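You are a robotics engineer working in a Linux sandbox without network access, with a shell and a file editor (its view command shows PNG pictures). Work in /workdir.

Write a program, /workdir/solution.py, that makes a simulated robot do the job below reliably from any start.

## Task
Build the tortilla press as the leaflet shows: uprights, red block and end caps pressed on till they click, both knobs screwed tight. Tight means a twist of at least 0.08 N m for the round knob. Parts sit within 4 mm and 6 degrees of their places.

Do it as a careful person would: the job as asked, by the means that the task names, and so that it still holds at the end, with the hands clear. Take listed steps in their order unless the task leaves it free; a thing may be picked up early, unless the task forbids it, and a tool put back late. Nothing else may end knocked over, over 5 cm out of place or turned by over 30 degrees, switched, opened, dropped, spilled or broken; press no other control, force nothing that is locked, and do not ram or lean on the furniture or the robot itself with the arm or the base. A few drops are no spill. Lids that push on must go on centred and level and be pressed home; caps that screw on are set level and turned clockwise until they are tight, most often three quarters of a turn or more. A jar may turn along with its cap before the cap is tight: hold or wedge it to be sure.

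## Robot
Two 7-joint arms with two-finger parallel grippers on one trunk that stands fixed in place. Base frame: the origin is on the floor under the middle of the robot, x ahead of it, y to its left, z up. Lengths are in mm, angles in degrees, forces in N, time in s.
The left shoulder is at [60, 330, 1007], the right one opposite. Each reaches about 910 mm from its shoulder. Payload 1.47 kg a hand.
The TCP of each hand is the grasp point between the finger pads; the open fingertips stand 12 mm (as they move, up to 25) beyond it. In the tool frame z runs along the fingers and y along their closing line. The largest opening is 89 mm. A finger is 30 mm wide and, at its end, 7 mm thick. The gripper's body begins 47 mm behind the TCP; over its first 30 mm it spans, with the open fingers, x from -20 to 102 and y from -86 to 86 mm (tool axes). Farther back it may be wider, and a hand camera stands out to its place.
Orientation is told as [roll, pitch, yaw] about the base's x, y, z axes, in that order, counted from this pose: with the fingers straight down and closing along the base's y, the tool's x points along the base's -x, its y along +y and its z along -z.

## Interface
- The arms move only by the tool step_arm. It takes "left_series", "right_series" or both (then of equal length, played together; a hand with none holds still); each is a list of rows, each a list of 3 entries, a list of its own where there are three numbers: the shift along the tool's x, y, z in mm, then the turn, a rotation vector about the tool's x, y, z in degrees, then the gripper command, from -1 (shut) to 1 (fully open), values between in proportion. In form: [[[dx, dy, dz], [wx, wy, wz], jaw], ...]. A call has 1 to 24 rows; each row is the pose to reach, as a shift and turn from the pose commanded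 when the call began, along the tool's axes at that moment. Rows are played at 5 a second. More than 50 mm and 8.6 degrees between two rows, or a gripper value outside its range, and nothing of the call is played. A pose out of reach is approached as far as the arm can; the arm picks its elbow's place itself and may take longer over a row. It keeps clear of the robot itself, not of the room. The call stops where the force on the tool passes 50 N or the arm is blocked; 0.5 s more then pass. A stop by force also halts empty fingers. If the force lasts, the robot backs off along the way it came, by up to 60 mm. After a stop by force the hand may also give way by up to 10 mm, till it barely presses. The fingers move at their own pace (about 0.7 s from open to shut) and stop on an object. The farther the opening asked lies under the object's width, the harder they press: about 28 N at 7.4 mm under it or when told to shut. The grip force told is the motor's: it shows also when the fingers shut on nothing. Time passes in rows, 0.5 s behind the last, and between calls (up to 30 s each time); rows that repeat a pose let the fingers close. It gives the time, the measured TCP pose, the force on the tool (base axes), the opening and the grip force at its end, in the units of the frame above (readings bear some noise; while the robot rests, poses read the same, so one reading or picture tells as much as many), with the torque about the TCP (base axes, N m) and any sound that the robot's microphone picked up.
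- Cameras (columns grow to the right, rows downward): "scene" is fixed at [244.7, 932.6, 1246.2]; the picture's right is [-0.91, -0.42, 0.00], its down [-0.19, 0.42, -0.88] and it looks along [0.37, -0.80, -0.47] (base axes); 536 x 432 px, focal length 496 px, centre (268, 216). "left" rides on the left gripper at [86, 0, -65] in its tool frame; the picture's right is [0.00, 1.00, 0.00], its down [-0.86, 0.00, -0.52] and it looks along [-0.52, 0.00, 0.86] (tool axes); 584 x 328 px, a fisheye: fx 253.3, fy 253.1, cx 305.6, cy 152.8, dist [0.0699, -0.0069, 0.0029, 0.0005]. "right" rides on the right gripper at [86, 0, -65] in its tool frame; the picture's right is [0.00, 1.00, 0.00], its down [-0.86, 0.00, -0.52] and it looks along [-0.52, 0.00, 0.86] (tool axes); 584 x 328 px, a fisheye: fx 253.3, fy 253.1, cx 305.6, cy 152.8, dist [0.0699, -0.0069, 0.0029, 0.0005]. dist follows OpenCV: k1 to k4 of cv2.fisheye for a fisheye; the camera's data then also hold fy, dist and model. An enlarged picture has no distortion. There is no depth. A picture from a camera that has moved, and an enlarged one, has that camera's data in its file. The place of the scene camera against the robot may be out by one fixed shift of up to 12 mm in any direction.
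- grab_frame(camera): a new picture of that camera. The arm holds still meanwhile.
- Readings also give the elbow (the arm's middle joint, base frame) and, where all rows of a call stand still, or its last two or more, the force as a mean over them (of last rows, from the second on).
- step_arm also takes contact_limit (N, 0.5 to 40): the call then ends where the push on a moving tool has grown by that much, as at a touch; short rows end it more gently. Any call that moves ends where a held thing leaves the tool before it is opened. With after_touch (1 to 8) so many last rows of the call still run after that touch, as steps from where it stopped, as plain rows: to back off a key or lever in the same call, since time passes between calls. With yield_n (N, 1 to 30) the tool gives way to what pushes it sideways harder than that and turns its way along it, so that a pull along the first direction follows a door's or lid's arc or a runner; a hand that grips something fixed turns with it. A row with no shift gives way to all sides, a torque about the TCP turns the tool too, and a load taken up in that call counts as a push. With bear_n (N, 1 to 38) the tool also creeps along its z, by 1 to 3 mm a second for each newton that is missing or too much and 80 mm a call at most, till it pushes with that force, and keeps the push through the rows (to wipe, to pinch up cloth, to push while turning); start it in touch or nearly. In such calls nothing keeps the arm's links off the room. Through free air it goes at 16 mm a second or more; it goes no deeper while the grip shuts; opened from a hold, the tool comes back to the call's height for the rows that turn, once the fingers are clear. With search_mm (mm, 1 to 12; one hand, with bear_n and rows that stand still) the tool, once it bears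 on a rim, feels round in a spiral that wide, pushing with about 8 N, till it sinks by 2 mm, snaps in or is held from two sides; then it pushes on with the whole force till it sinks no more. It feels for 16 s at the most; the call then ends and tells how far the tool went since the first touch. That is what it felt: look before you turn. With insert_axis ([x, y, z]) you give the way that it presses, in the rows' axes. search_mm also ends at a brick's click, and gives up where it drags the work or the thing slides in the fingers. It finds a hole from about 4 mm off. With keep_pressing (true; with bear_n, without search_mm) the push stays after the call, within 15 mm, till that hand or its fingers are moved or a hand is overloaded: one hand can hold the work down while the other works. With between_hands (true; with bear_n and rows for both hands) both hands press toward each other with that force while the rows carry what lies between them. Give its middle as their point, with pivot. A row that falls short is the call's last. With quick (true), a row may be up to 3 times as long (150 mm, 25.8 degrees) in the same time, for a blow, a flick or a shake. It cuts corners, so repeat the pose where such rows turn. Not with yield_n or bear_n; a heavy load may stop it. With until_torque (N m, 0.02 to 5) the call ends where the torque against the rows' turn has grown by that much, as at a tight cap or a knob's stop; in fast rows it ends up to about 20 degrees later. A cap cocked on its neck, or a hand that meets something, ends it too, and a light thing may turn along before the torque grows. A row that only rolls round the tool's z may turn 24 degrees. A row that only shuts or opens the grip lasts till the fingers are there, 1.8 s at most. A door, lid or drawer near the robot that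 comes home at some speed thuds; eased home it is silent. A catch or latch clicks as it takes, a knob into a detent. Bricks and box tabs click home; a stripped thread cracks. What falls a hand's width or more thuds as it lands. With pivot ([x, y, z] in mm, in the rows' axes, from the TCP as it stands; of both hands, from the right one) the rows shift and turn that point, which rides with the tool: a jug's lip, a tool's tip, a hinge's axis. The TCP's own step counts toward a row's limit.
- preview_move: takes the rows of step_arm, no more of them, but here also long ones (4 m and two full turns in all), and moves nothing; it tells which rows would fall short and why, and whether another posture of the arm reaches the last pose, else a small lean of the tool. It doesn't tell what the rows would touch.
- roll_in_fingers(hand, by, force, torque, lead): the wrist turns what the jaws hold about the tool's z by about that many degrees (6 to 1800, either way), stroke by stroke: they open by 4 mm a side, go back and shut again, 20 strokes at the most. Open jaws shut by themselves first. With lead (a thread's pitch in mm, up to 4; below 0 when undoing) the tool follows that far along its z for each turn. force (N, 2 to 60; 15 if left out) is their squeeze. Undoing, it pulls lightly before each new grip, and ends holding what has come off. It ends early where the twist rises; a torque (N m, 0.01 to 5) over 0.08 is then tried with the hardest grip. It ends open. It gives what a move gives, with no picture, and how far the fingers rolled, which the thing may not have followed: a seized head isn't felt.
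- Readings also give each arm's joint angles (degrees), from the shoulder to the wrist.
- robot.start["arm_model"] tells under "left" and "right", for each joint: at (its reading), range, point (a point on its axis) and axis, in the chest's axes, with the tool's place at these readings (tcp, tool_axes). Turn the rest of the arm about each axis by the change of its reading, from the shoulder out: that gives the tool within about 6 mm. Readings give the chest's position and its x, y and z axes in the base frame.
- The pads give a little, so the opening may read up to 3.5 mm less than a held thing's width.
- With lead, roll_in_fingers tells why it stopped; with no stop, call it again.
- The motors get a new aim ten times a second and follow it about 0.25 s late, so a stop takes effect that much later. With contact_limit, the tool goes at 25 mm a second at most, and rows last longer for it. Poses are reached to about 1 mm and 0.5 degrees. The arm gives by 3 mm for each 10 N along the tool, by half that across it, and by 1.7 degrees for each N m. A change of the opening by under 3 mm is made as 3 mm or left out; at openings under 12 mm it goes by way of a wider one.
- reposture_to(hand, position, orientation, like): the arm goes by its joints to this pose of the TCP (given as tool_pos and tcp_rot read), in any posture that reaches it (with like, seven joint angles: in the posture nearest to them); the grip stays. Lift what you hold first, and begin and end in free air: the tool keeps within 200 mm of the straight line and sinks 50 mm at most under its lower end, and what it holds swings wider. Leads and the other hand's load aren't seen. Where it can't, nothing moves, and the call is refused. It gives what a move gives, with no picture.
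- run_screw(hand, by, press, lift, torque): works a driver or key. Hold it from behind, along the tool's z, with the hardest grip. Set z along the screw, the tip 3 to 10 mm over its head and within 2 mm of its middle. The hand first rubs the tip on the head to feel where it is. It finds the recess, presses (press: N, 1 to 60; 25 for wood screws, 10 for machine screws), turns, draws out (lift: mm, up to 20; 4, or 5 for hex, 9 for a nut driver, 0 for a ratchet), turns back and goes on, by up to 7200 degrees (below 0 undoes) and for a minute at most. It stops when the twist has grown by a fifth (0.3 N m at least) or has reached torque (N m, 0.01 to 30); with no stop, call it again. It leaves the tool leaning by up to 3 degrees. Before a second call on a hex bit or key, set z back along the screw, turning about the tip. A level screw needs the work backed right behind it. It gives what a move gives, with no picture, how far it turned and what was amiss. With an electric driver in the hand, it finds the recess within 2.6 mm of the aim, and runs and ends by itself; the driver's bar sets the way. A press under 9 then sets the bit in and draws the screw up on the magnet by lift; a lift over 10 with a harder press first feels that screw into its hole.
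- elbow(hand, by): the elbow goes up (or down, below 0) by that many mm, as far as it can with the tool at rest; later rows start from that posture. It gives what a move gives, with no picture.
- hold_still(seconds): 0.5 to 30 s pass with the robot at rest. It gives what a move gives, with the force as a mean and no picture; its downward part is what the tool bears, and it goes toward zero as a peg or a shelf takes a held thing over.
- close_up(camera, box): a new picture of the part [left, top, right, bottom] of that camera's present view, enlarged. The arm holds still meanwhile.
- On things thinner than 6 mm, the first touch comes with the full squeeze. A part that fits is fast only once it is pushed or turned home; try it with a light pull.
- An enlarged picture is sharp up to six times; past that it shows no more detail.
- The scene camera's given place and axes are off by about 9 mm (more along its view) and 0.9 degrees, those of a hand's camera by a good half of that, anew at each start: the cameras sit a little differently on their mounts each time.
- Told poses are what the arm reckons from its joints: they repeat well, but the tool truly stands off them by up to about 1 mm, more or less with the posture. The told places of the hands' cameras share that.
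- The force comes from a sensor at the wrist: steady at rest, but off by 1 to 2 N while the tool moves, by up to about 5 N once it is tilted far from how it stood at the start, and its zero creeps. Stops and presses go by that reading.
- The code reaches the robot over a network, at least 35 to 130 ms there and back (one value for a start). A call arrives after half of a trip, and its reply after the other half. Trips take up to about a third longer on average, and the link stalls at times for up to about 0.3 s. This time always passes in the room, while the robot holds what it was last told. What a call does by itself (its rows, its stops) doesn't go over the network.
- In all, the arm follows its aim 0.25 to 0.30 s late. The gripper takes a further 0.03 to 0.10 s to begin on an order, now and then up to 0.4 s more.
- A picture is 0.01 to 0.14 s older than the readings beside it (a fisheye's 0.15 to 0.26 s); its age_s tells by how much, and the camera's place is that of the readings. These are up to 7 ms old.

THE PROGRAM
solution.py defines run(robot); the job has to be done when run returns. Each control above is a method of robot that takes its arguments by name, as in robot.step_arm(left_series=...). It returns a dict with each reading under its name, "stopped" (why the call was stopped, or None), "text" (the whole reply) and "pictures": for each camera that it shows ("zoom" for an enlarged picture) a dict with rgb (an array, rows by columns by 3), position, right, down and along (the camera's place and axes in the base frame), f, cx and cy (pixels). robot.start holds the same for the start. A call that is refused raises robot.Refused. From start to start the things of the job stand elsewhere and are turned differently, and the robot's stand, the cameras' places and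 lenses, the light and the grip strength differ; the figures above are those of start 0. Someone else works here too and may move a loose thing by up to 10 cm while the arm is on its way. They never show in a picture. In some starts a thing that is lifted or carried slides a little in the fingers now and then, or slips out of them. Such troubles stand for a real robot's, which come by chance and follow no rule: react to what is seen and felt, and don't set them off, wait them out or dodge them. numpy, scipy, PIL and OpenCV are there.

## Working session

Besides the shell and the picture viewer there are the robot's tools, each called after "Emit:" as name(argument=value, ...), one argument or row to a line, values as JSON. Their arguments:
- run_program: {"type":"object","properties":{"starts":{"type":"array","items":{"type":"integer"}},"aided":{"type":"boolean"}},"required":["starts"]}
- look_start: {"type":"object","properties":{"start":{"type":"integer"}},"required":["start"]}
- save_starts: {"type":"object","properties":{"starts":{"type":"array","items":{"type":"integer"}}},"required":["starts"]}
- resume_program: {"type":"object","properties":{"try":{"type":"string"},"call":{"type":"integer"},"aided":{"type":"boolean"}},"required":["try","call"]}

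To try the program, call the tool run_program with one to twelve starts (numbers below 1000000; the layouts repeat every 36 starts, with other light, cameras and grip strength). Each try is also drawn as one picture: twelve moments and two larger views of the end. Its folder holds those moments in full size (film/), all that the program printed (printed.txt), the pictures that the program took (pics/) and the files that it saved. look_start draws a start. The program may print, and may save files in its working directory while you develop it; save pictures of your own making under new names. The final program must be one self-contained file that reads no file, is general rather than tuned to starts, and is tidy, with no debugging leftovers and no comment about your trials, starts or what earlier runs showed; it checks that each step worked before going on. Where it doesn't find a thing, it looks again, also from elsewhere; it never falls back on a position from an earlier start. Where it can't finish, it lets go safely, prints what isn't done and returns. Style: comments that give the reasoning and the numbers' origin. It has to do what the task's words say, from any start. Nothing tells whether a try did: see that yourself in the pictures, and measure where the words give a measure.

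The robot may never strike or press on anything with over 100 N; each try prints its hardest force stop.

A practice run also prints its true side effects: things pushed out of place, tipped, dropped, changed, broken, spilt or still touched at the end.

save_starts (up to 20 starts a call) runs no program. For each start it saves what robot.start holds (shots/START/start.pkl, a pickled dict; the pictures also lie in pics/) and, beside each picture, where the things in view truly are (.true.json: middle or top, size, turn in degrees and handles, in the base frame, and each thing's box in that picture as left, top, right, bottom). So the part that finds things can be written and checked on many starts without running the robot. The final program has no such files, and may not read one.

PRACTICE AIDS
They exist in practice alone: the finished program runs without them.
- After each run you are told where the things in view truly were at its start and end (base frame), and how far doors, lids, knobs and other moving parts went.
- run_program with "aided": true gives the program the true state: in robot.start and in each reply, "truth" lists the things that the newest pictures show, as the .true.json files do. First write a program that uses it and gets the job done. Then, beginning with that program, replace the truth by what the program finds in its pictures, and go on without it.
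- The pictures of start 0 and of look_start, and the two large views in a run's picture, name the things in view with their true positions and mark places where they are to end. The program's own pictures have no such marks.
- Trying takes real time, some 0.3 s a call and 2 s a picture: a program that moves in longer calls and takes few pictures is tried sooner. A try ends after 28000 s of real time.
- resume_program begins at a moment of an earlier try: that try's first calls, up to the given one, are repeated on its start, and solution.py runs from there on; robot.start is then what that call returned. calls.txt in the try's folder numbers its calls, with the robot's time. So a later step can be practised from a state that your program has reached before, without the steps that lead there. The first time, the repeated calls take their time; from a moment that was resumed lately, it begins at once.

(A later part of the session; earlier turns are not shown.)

View /tmp/m.jpg

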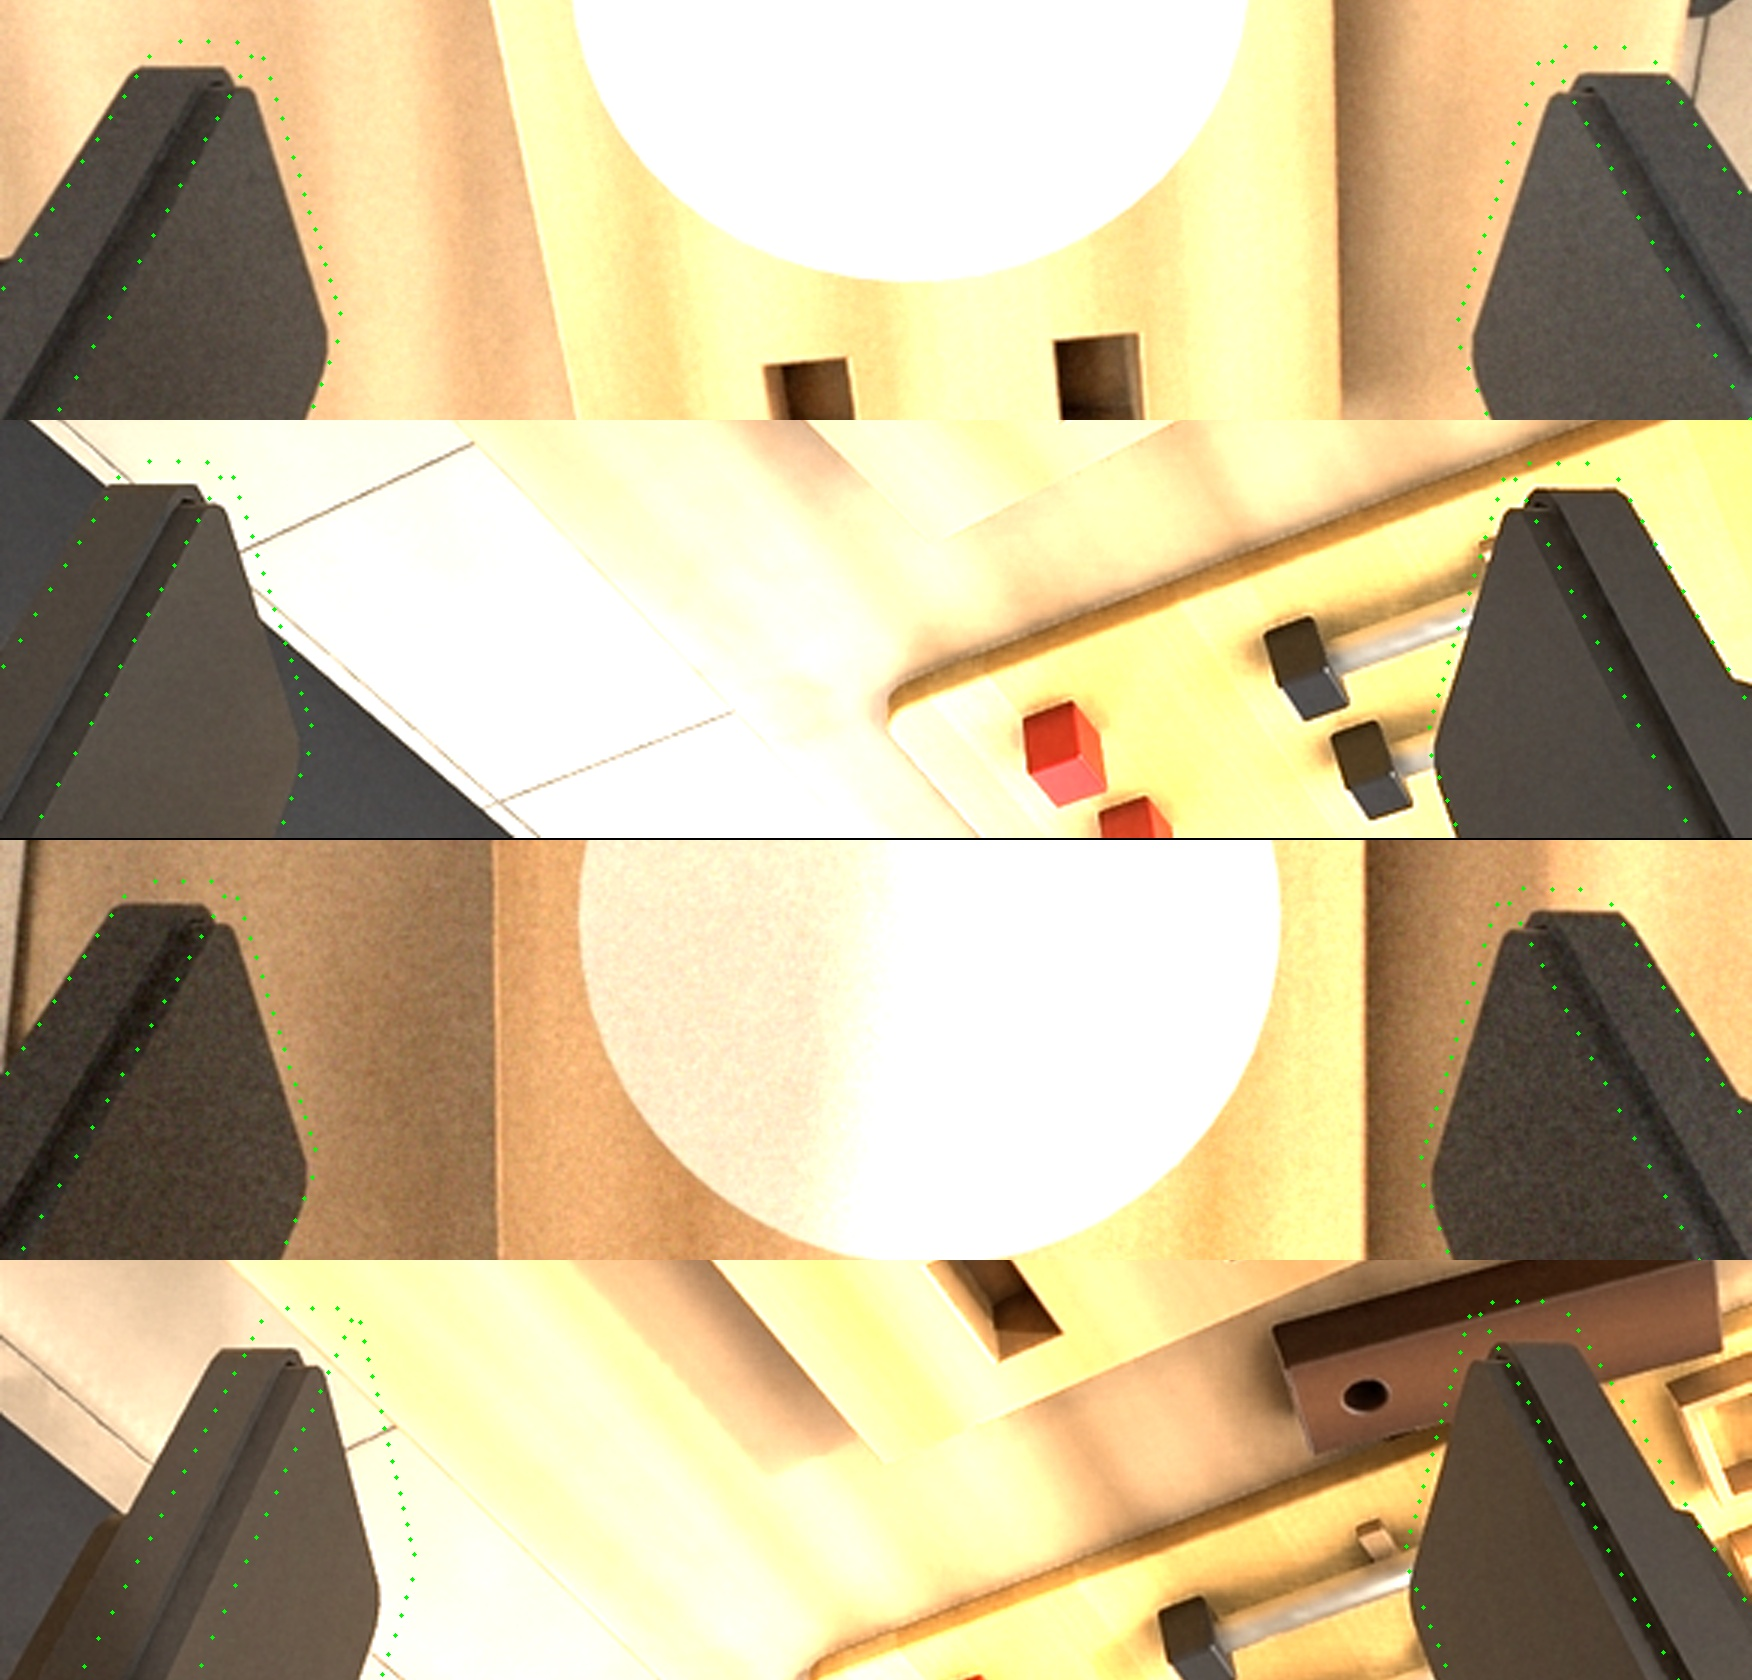

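```bash
cd /workdir && wc -l src/* dev/* && ls runs | tail -20
```

```text
     93 src/a_geom.py
    125 src/b_shape.py
    229 src/c_parts.py
    223 src/d_vision.py
    225 src/e_arm.py
    157 src/f_bench.py
    192 src/g_plan.py
    242 src/h_find.py
    576 src/i_hands.py
     95 src/j_base.py
    247 src/k_job.py
     16 dev/build.py
    135 dev/debug.py
      7 dev/ed.py
   9230 dev/leaf0.png
   7829 dev/leaf1.png
      3 dev/lg
     33 dev/lib.py
     50 dev/lib0.py
     19 dev/m1.py
     59 dev/m2.py
     23 dev/m3.py
     12 dev/m4.py
     18 dev/m5.py
     74 dev/measure.py
     16 dev/mont.py
     11 dev/st.py
     12 dev/t_base.py
     28 dev/t_col.py
     23 dev/t_find.py
     25 dev/t_plan.py
     10 dev/truth.py
     22 dev/x1.py
     18 dev/x2.py
     13 dev/x3.py
      6 dev/x4.py
     23 dev/x5.py
  20119 total
015_start7
016_start12
017_start12
017_start5
017_start6
017_start7
018_start7
019_start7
020_start7
021_start7
022_start7
023_start7
024_start7
025_start7
026_start10
026_start11
026_start2
026_start3
026_start6
026_start8
```

```bash
cd /workdir && cat src/a_geom.py src/b_shape.py src/c_parts.py
```

```text
import contextlib
import copy
import functools
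import itertools

import cv2
import numpy as np
from scipy.linalg import block_diag
from scipy.optimize import least_squares
from scipy.spatial.transform import Rotation

# ----------------------------------------------------------------------------
# Poses: 4 x 4 matrices, lengths in mm, angles in degrees
# ----------------------------------------------------------------------------
X, Y, Z = AXES = np.eye(3)


def vec(*values):
    return np.array(values, float)


def unit(v):
    return v / np.maximum(np.linalg.norm(v, axis=-1, keepdims=True), 1e-9)


def turn(axis, degrees):
    return Rotation.from_rotvec(np.asarray(axis, float) * degrees, degrees=True).as_matrix()


def pose(position=(0, 0, 0), rotation=None):
    T = np.eye(4)
    T[:3, 3] = position
    if rotation is not None:
        T[:3, :3] = rotation
    return T


def inv(T):
    return pose(-T[:3, :3].T @ T[:3, 3], T[:3, :3].T)


def apply(T, points):
    return np.asarray(points, float) @ T[:3, :3].T + T[:3, 3]


def apply_each(stack, points):
    """The points under each pose of a stack."""
    return np.asarray(points, float) @ stack[:, :3, :3].transpose(0, 2, 1) + stack[:, None, :3, 3]


def shifted(T, offset):
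    """T moved by an offset that is given in the outer frame."""
    return pose(offset) @ T


def nudged(T, step):
    """T moved by step[:3] and turned about its own origin by step[3:], in the outer axes."""
    return pose(T[:3, 3] + step[:3], turn(step[3:], 1) @ T[:3, :3])


def rotvec(R):
    return Rotation.from_matrix(R).as_rotvec(degrees=True)


def difference(A, B):
    """The step that nudges B into A."""
    return np.r_[A[:3, 3] - B[:3, 3], rotvec(A[:3, :3] @ B[:3, :3].T)]


def gap(A, B):
    """Distance and angle between two poses."""
    step = difference(A, B)
    return np.linalg.norm(step[:3]), np.linalg.norm(step[3:])


def angle(a, b):
    return np.degrees(np.arccos(np.clip(unit(a) @ unit(b), -1, 1)))


def heading(v):
    return np.degrees(np.arctan2(v[1], v[0]))


def wrap(degrees):
    return (degrees + 180) % 360 - 180


def aligning(a, b):
    """The smallest rotation that takes direction a to direction b."""
    axis = np.cross(a, b)
    if np.linalg.norm(axis) < 1e-6:
        axis = np.cross(a, X if abs(unit(a)[0]) < 0.9 else Y)
    return turn(unit(axis), angle(a, b))


# ----------------------------------------------------------------------------
# Shapes: boxes and rods, with the edges and colours that a camera can see of them
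# ----------------------------------------------------------------------------
PLAIN, HOLE, METAL = range(3)   # kinds of edge
COLOURS = ("wood", "yellow", "brown", "red", "black", "pale", "steel", "hole", "gaudy", "tinted")
FLAT = 1e-3                     # length of the second normal of an edge that has no second face


class Shape:
    """A rigid thing. Each edge sample is a short piece of a rounded edge: a point on the axis
    of the rounding, the edge's direction, both faces' normals, the radius, a weight and a kind.
    Each spot is a surface point with its colour, a weight and its normal."""

    def __init__(self, name, spacing=4.0):
        self.name, self.spacing = name, spacing
        self.boxes, self.rods, self.samples, self.spots = [], [], [], []

    def line(self, a, b, n1, n2, rounding=0.0, weight=1.0, kind=PLAIN):
        length = np.linalg.norm(b - a)
        margin = min(0.25, (1.5 + rounding) / length)
        for s in np.linspace(margin, 1 - margin, max(2, int(length / self.spacing))):
            point = a + s * (b - a) - rounding * (n1 + n2)
            self.samples.append(np.r_[point, unit(b - a), n1, n2, rounding, weight, kind])

    def ring(self, centre, normal, radius, side=1.0, rounding=0.0, weight=1.0, kind=PLAIN):
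        """The rim of a rod's end. A mere mark on a face has no side face, told by side = FLAT;
        a hole's rim has side = -FLAT, which points to its dark side."""
        u = unit(np.cross(normal, X if abs(normal[0]) < 0.9 else Y))
        for a in np.linspace(0, 360, max(14, int(6.3 * radius / self.spacing)), endpoint=False):
            out = turn(normal, a) @ u
            point = centre + radius * out - rounding * (normal + side * out)
            self.samples.append(np.r_[point, np.cross(normal, out), normal, side * out, rounding, weight, kind])

    def hole(self, centre, normal, radius, weight=1.0):
        self.ring(centre, normal, radius, -FLAT, weight=weight, kind=HOLE)
        self.spot("hole", centre, normal, 4)

    def spot(self, colour, point, normal, weight=1.0):
        self.spots.append(np.r_[point, COLOURS.index(colour), weight, normal])

    def box(self, low, high, rounding=0.0, weight=1.0, colour=None):
        low, high = vec(*low), vec(*high)
        self.boxes.append((low, high))
        for k in range(3):
            i, j = (k + 1) % 3, (k + 2) % 3
            for si, sj in itertools.product((-1, 1), repeat=2) if weight else ():
                a = low.copy()
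                a[i], a[j] = (low, high)[si > 0][i], (low, high)[sj > 0][j]
                self.line(a, a + AXES[k] * (high - low), si * AXES[i], sj * AXES[j], rounding, weight)
            for side, u, v in itertools.product((0, 1), (0.25, 0.75), (0.25, 0.75)) if colour else ():
                share = side * AXES[k] + u * AXES[i] + v * AXES[j]
                self.spot(colour, low + share * (high - low), (2 * side - 1) * AXES[k])

    def rod(self, x, y, z0, z1, radius, weight=1.0, kind=PLAIN, colour=None):
        """A cylinder along z. Its two outlines are samples with no normals, one for each side."""
        self.rods.append((vec(x, y, (z0 + z1) / 2), radius, (z1 - z0) / 2))
        for z in np.linspace(z0 + 1.5, z1 - 1.5, max(3, int((z1 - z0) / self.spacing))):
            for side in (-1, 1):
                self.samples.append(np.r_[x, y, z, side * Z, np.zeros(6), radius, weight, kind])
        for share, a in itertools.product((0.3, 0.7), range(0, 360, 45)) if colour else ():
            out = turn(Z, a) @ X
            self.spot(colour, vec(x, y, z0 + share * (z1 - z0)) + radius * out, out)

    def done(self):
        self.samples = np.array(self.samples).reshape(-1, 15)
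        self.spots = np.array(self.spots).reshape(-1, 8)
        corners = [low + vec(*share) * (high - low) for low, high in self.boxes
                   for share in itertools.product((0, 1), repeat=3)]
        corners += [centre + turn(Z, a) @ vec(radius, 0, side * half) for centre, radius, half in self.rods
                    for a in range(0, 360, 30) for side in (-1, 1)]
        self.corners = np.array(corners)
        self.core = np.array([low + share * (high - low) for low, high in self.boxes for share in (0.3, 0.5, 0.7)]
                             + [centre for centre, _, _ in self.rods])
        self.middle = (self.corners.min(0) + self.corners.max(0)) / 2
        self.radius = np.linalg.norm(self.corners - self.middle, axis=1).max()
        return self

    def distance(self, points):
        """Signed distance from the surface, below 0 inside."""
        offsets = [np.abs(points - (low + high) / 2) - (high - low) / 2 for low, high in self.boxes]
        for centre, radius, half in self.rods:
            d = points - centre
            offsets.append(np.stack([np.hypot(d[..., 0], d[..., 1]) - radius, np.abs(d[..., 2]) - half], -1))
        return np.min([np.linalg.norm(np.maximum(q, 0), axis=-1) + np.minimum(q.max(-1), 0) for q in offsets], 0)

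    def hides(self, points, eye, grow):
        """Which points have some of the shape, grown by so many mm, between them and the eye."""
        ray = eye - points
        ray = np.where(np.abs(ray) < 1e-9, 1e-9, ray)
        hidden = np.zeros(len(points), bool)
        for low, high in self.boxes:
            t0, t1 = (low - grow - points) / ray, (high + grow - points) / ray
            hidden |= np.maximum(np.minimum(t0, t1).max(1), 0) < np.minimum(np.maximum(t0, t1).min(1), 1)
        for centre, radius, half in self.rods:
            d = points - centre
            a = (ray[:, :2] ** 2).sum(1)
            nearest = -(d[:, :2] * ray[:, :2]).sum(1) / a
            square = nearest ** 2 - ((d[:, :2] ** 2).sum(1) - (radius + grow) ** 2) / a
            chord = np.sqrt(np.maximum(square, 0))
            t0, t1 = (-half - grow - d[:, 2]) / ray[:, 2], (half + grow - d[:, 2]) / ray[:, 2]
            enter = np.maximum(np.maximum(nearest - chord, np.minimum(t0, t1)), 0)
            hidden |= (square > 0) & (enter < np.minimum(np.minimum(nearest + chord, np.maximum(t0, t1)), 1))
        return hidden

    def seen_spots(self, eye):
        facing = (self.spots[:, 5:] * unit(eye - self.spots[:, :3])).sum(1) > 0.3
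        return self.spots[facing & ~self.hides(self.spots[:, :3], eye, -0.9)]

    def edges(self, eye):
        """The edge samples that an eye sees: points, directions, weights, kinds and second normals."""
        s = self.samples
        axis, along, n1, n2, radius = s[:, :3], s[:, 3:6], s[:, 6:9], s[:, 9:12], s[:, 12:13]
        sight = unit(eye - axis)
        f1, f2 = (n1 * sight).sum(1), (n2 * sight).sum(1)
        outward = unit(np.cross(along, sight))
        outward *= np.where(((n1 + n2) * outward).sum(1) < 0, -1, 1)[:, None]
        crease = (f1 > 0.05) & (f2 > 0.05)
        points = axis + radius * np.where(crease[:, None], unit(n1 + n2), outward)
        # Between two faces of one colour an edge is faint and its highlight wanders.
        weight = s[:, 13] * np.where(crease, 0.4, 1.0)
        seen = (~n1.any(1) | (np.maximum(f1, f2) > 0.15)) & ~self.hides(points, eye, -0.9)
        seen &= np.abs((along * sight).sum(1)) < 0.95
        return points[seen], along[seen], weight[seen], s[seen, 14], n2[seen]


# ----------------------------------------------------------------------------
# The kit. All sizes were measured on enlarged pictures of the parts.
# The press frame lies in the middle of the base's top, x toward the tall posts.
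# As the leaflet shows, the pins go in along +y, from the side of the plate's stud.
# ----------------------------------------------------------------------------
BASE_HEIGHT = 34.0
MORTISE_DEPTH = 22.0
HINGE_X = 105.0                 # the cheeks stand at -105, the posts at +105
CHEEK_Y, POST_Y = 32.0, 25.0    # middles of the mortises
PLATE_HINGE_Z, LEVER_HINGE_Z = 27.2, 71.2


def kit_part(shape, colour, symmetry, rests, holds, grams, perches=()):
    """symmetry: how many turns about z leave it the same. rests: its directions that can point up
    while it lies safely; perches: those in which it may be found, but is not to be set down.
    holds: (closing axis, width, points to grip about) for the fingers."""
    shape.colour, shape.rests, shape.perches, shape.holds, shape.grams = colour, rests, perches, holds, grams
    shape.twins = [pose(rotation=turn(Z, 360 * k / symmetry)) for k in range(symmetry)]
    return shape.done()


def make_base():
    s = Shape("base", 5)
    s.box((-140, -85, -BASE_HEIGHT), (140, 85, 0), weight=0.6)
    for x, y in ((-HINGE_X, CHEEK_Y), (-HINGE_X, -CHEEK_Y), (HINGE_X, POST_Y), (HINGE_X, -POST_Y)):
        for side in (-1, 1):
            s.line(vec(x - 18.4, y + side * 9.4, 0), vec(x + 18.4, y + side * 9.4, 0), Z, -side * FLAT * Y, 0, 2, HOLE)
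            s.line(vec(x + side * 18.4, y - 9.4, 0), vec(x + side * 18.4, y + 9.4, 0), Z, -side * FLAT * X, 0, 2, HOLE)
    s.ring(vec(0, 0, 0.2), Z, 68, FLAT)
    for a in range(0, 360, 30):
        s.spot("pale", turn(Z, a) @ vec(55, 0, 0), Z)
    return kit_part(s, "wood", 1, [Z], [], 1000)


def make_upright(name, length, hole_z):
    """Origin in the middle; the hole is at the +z end and runs along y."""
    s = Shape(name, 3)
    s.box((-18, -9, -length / 2), (18, 9, length / 2), 1.0, colour="brown")
    for side in (-1, 1):
        s.hole(vec(0, side * 9, hole_z + MORTISE_DEPTH - length / 2), side * Y, 5.9)
    # Held 45 mm or more over its foot, it can go 10 mm into the mortise with the fingers clear.
    points = [vec(0, 0, z - length / 2) for z in np.arange(length - 12, 20, -11)]
    perches = [Z, -Z, turn(Z, 30) @ Y, turn(Z, -30) @ Y]     # on end, or propped on the edge of a board
    return kit_part(s, "brown", 2, [Y, X], [(X, 36, points), (Y, 18, points)], 0.42 * length, perches)


def add_stud(s, x, y, z):
    s.rod(x, y, z, z + 11, 3, kind=METAL, colour="steel")
    s.ring(vec(x, y, z + 11), Z, 3, rounding=0.6, kind=METAL)
    s.spot("steel", vec(x, y, z + 11), Z, 6)


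def make_plate():
    """Origin in the middle of the underside; the rib's tongue points along -x."""
    s = Shape("plate", 5)
    s.box((-75, -75, 0), (75, 75, 14), 0.5, colour="wood")
    s.box((-120, -22, 14), (60, 22, 38), 0.7, colour="wood")
    s.hole(vec(-15, 0, 38), Z, 5.4, 2)
    for side in (-1, 1):
        s.hole(vec(-HINGE_X, side * 22, PLATE_HINGE_Z), side * Y, 5.7)
    add_stud(s, 45, -53, 14)
    # Slab and rib together balance at x = -11.
    return kit_part(s, "wood", 1, [Z], [(Y, 44, [vec(-11, 0, 26)])], 300)


def make_lever():
    """Origin in the middle of the bar; the hole is at the +x end."""
    s = Shape("lever", 5)
    s.box((-127.5, -15, -13), (127.5, 15, 13), 1.0, colour="wood")
    for side in (-1, 1):
        s.hole(vec(112.5, side * 15, 0), side * Y, 5.9)
    add_stud(s, -110.3, 0, 13)
    points = [vec(x, 0, 0) for x in (0, -20, 20)]
    return kit_part(s, "wood", 1, [Z], [(Y, 30, points), (Z, 26, points)], 120, [Y, -Y])


def make_block():
    """Origin at the root of its peg. It can balance on the peg, or tip over it to one side."""
    s = Shape("block", 3)
    s.box((-28, -16, 0), (28, 16, 20), 1.0, colour="red")
    s.rod(0, 0, -13, 0, 5, 0.5)
    perches = [Z, turn(X, -48) @ Z, turn(Y, 29) @ Z]
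    holds = [(Y, 32, [vec(x, 0, 10) for x in (0, -14, 14)]), (X, 56, [vec(0, 0, 10)])]
    return kit_part(s, "red", 2, [-Z, Y, X], holds, 25, perches)


def make_pin(name, length):
    """Origin under the head; the shaft runs along +z."""
    s = Shape(name, 2.5)
    s.box((-10, -10, -16), (10, 10, 0), 1.5, colour="black")
    s.rod(0, 0, 0, length, 5, kind=METAL, colour="steel")
    s.ring(vec(0, 0, length), Z, 5, rounding=1, weight=2, kind=METAL)
    points = [vec(0, 0, z) for z in (-10, -14, -18, -22)]
    return kit_part(s, "black", 4, [X], [(X, 20, points)], 60)


def make_cap():
    """Origin at the mouth of its bore; the body lies along +z."""
    s = Shape("cap", 2)
    s.box((-10, -10, 0), (10, 10, 18), 1.0, colour="red")
    s.hole(vec(0, 0, 0), -Z, 5.5)
    points = [vec(0, 0, z) for z in (10, 14, 18, 22)]
    return kit_part(s, "red", 4, [X, Z, -Z], [(X, 20, points)], 8)


def make_knob():
    """Origin at the mouth of its thread. On its side it leans on head and foot, 17 degrees off level."""
    s = Shape("knob", 2)
    s.rod(0, 0, 0, 15, 9, colour="brown")
    s.rod(0, 0, 19, 30, 15, colour="brown")
    s.rods[-1] = (vec(0, 0, 24.5), 15, 7.5)     # the solid head includes its cone and its rounded top
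    s.ring(vec(0, 0, 0), -Z, 9)
    s.ring(vec(0, 0, 19), -Z, 15)
    s.ring(vec(0, 0, 32), Z, 15, rounding=3)
    s.hole(vec(0, 0, 0), -Z, 3.3, 0.5)
    s.spot("brown", vec(0, 0, 32), Z, 4)
    return kit_part(s, "brown", 24, [Z, -Z, turn(X, -73) @ Z], [(X, 30, [vec(0, 0, 25)])], 10)


def make_board(name, fittings):
    """A 330 x 240 mm tray, origin in the middle of its top, with its low frames and rests."""
    s = Shape(name, 8)
    s.box((-165, -120, -10), (165, 120, 0), 1.0)
    for x, y in itertools.product(np.linspace(-150, 150, 7), np.linspace(-105, 105, 5)):
        s.spot("yellow", vec(x, y, 0), Z)
    for x, y, length, width, height in fittings:
        s.box((x - length / 2, y - width / 2, 0), (x + length / 2, y + width / 2, height), weight=2)
    return kit_part(s, "yellow", 1, [Z], [], 0)


def make_leaflet():
    """An A3 card that leans back by 27 degrees; z runs up along it from the middle of its lower edge."""
    s = Shape("leaflet", 12)
    s.box((0, -210, 0), (3, 210, 297), weight=0)
    s.line(vec(0, -210, 0), vec(0, 210, 0), -X, -Z)
    for side in (-1, 1):    # only its lower part is in the pictures that look down on the table
        s.line(vec(0, side * 210, 0), vec(0, side * 210, 110), -X, side * Y, weight=2)
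    for y in np.linspace(-200, 200, 11):
        s.spot("pale", vec(0, y, 5), -X)
        s.spot("pale", vec(0, y, 14), -X)
        s.spot("tinted", vec(-12, y, -6), -X, 2)    # the table before it
    return kit_part(s, "pale", 1, [turn(Y, -27) @ Z], [], 0)


def make_clutter():
    """A column of space over a spot where gloves or a cloth lie; they are about 100 mm high."""
    s = Shape("clutter")
    s.box((-20, -20, 0), (20, 20, 100), weight=0)
    return kit_part(s, "gaudy", 1, [Z], [], 0)


LEAFLET, CLUTTER = make_leaflet(), make_clutter()
BASE, PLATE, LEVER, BLOCK, CAP, KNOB = make_base(), make_plate(), make_lever(), make_block(), make_cap(), make_knob()
CHEEK = make_upright("cheek", 68, PLATE_HINGE_Z)
POST = make_upright("post", 112, LEVER_HINGE_Z)
LONG_PIN, SHORT_PIN = make_pin("long pin", 94), make_pin("short pin", 80)
PLATE_BOARD = make_board("plate board", [(-125, 5, 28, 45, 10), (-125, 75, 28, 45, 10), (90, -87, 56, 32, 16)])
LEVER_BOARD = make_board("lever board", [(130, 88, 28, 45, 10), (130, 19, 28, 45, 10),
                                         (27, 88, 7, 28, 5), (26, 34, 7, 28, 5)])

KIT = {PLATE: 1, LEVER: 1, LONG_PIN: 1, SHORT_PIN: 1, POST: 2, CHEEK: 2, BLOCK: 1, KNOB: 2, CAP: 2}    # largest first

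# Where each part belongs, in the press frame.
ALONG_PIN = turn(X, -90)
SEATS = {CHEEK: [pose((-HINGE_X, y, 34 - MORTISE_DEPTH)) for y in (CHEEK_Y, -CHEEK_Y)],
         POST: [pose((HINGE_X, y, 56 - MORTISE_DEPTH)) for y in (POST_Y, -POST_Y)],
         PLATE: [pose()],
         LONG_PIN: [pose((-HINGE_X, -CHEEK_Y - 9, PLATE_HINGE_Z), ALONG_PIN)],
         BLOCK: [pose((-15, 0, 38))],
         LEVER: [pose((HINGE_X - 112.5, 0, LEVER_HINGE_Z))],
         SHORT_PIN: [pose((HINGE_X, -POST_Y - 9, LEVER_HINGE_Z), ALONG_PIN)],
         CAP: [pose((HINGE_X, POST_Y + 9, LEVER_HINGE_Z), ALONG_PIN), pose((-HINGE_X, CHEEK_Y + 9, PLATE_HINGE_Z), ALONG_PIN)],
         KNOB: [pose((45, -53, 14)), pose((HINGE_X - 112.5 - 110.3, 0, LEVER_HINGE_Z + 13))]}
HINGES = {PLATE: vec(-HINGE_X, 0, PLATE_HINGE_Z), LEVER: vec(112.5, 0, 0)}     # in their own frames
# How far from its seat each part begins to enter; the pins do so by their length.
ENTRY = {CHEEK: MORTISE_DEPTH, POST: MORTISE_DEPTH, PLATE: 32, LEVER: 32, BLOCK: 13, CAP: 12, KNOB: 11}


# ----------------------------------------------------------------------------
# The hand, in the tool frame, measured on pictures from the other hand
# ----------------------------------------------------------------------------
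CAMERA_MOUNT = pose((86, 0, -65), np.array([Y, unit(vec(-0.855, 0, -0.519)), unit(vec(-0.519, 0, 0.855))]).T)
FULL_OPENING = 88.8


def tip_reach(opening):
    """How far the fingertips stand beyond the TCP: they swing on 55 mm links."""
    return np.sqrt(55 ** 2 - (opening / 2 - 8.9) ** 2) - 30


def knuckle(opening):
    """(y, z) of the outer corner of a finger's linkage."""
    table = (0, 22, 53, 89)
    return np.interp(opening, table, (52, 63, 76, 87)), np.interp(opening, table, (-37, -43, -52, -68))


def hand_shape(opening, whole=False):
    """The parts of the hand that stand in its own camera's view; or the whole of it, with camera and wrist."""
    s, half, tip = Shape("hand"), opening / 2, tip_reach(opening)
    for side in (-1, 1):
        for x, y0, y1, z0, z1 in ((15, 0, 7, -40, 0), (8, 7, 13, -45, -7), (14, 3, 20, -75, -39), (12, 15, 45, -75, -48)):
            low, high = sorted((side * (half + y0), side * (half + y1)))
            s.box((-x, low, tip + z0), (x, high, tip + z1), weight=0)
    s.box((-25, -55, -150), (28, 55, -46), weight=0)
    if whole:
        s.box((70, -18, -95), (110, 18, -52), weight=0)
        s.box((-55, -20, -150), (80, 20, -88), weight=0)
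        s.box((-42, -42, -330), (42, 42, -150), weight=0)
    return s.done()


def hand_balls(opening):
    """The hand as balls: x, y, z, radius, and the share of a safety margin that each needs.
    The pads are known best and have to come closest."""
    half, tip = opening / 2, tip_reach(opening)
    corner_y, corner_z = knuckle(opening)
    finger = [(x, half + 3.5, tip - z, 3.5, 0) for x in (-11.5, -4, 4, 11.5) for z in (3.5, 11, 19, 27, 36)]
    finger += [(0, half + 6.5, tip - z, 6.5, 0.1) for z in (13, 22, 31, 40)]
    finger += [(x, half + y, tip - z, 7.5, 0.2) for x in (-6, 6) for y, z in ((12, 46), (21, 53), (29, 60))]
    finger += [(0, corner_y - 8, corner_z - 2, 9, 0.4), (0, (corner_y + half + 21) / 2, (corner_z + tip - 62) / 2, 9, 0.4)]
    balls = finger + [(x, -y, z, r, share) for x, y, z, r, share in finger]
    balls += [(x, y, -59, 13, 0.4) for x in (-8, 15) for y in (-40, -20, 0, 20, 40)]
    balls += [(0, y, z, r, 1) for y in (-25, 0, 25) for z, r in ((-85, 30), (-120, 36))]
    balls += [(-43, 0, z, 20, 1) for z in (-112, -138)]
    balls += [(90, 0, -72, 21, 0.6), (68, 0, -94, 11, 1), (50, 0, -108, 11, 1)]
    balls += [(0, 0, z, 43, 1) for z in (-160, -195, -230, -260)]
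    return np.array(balls)
```

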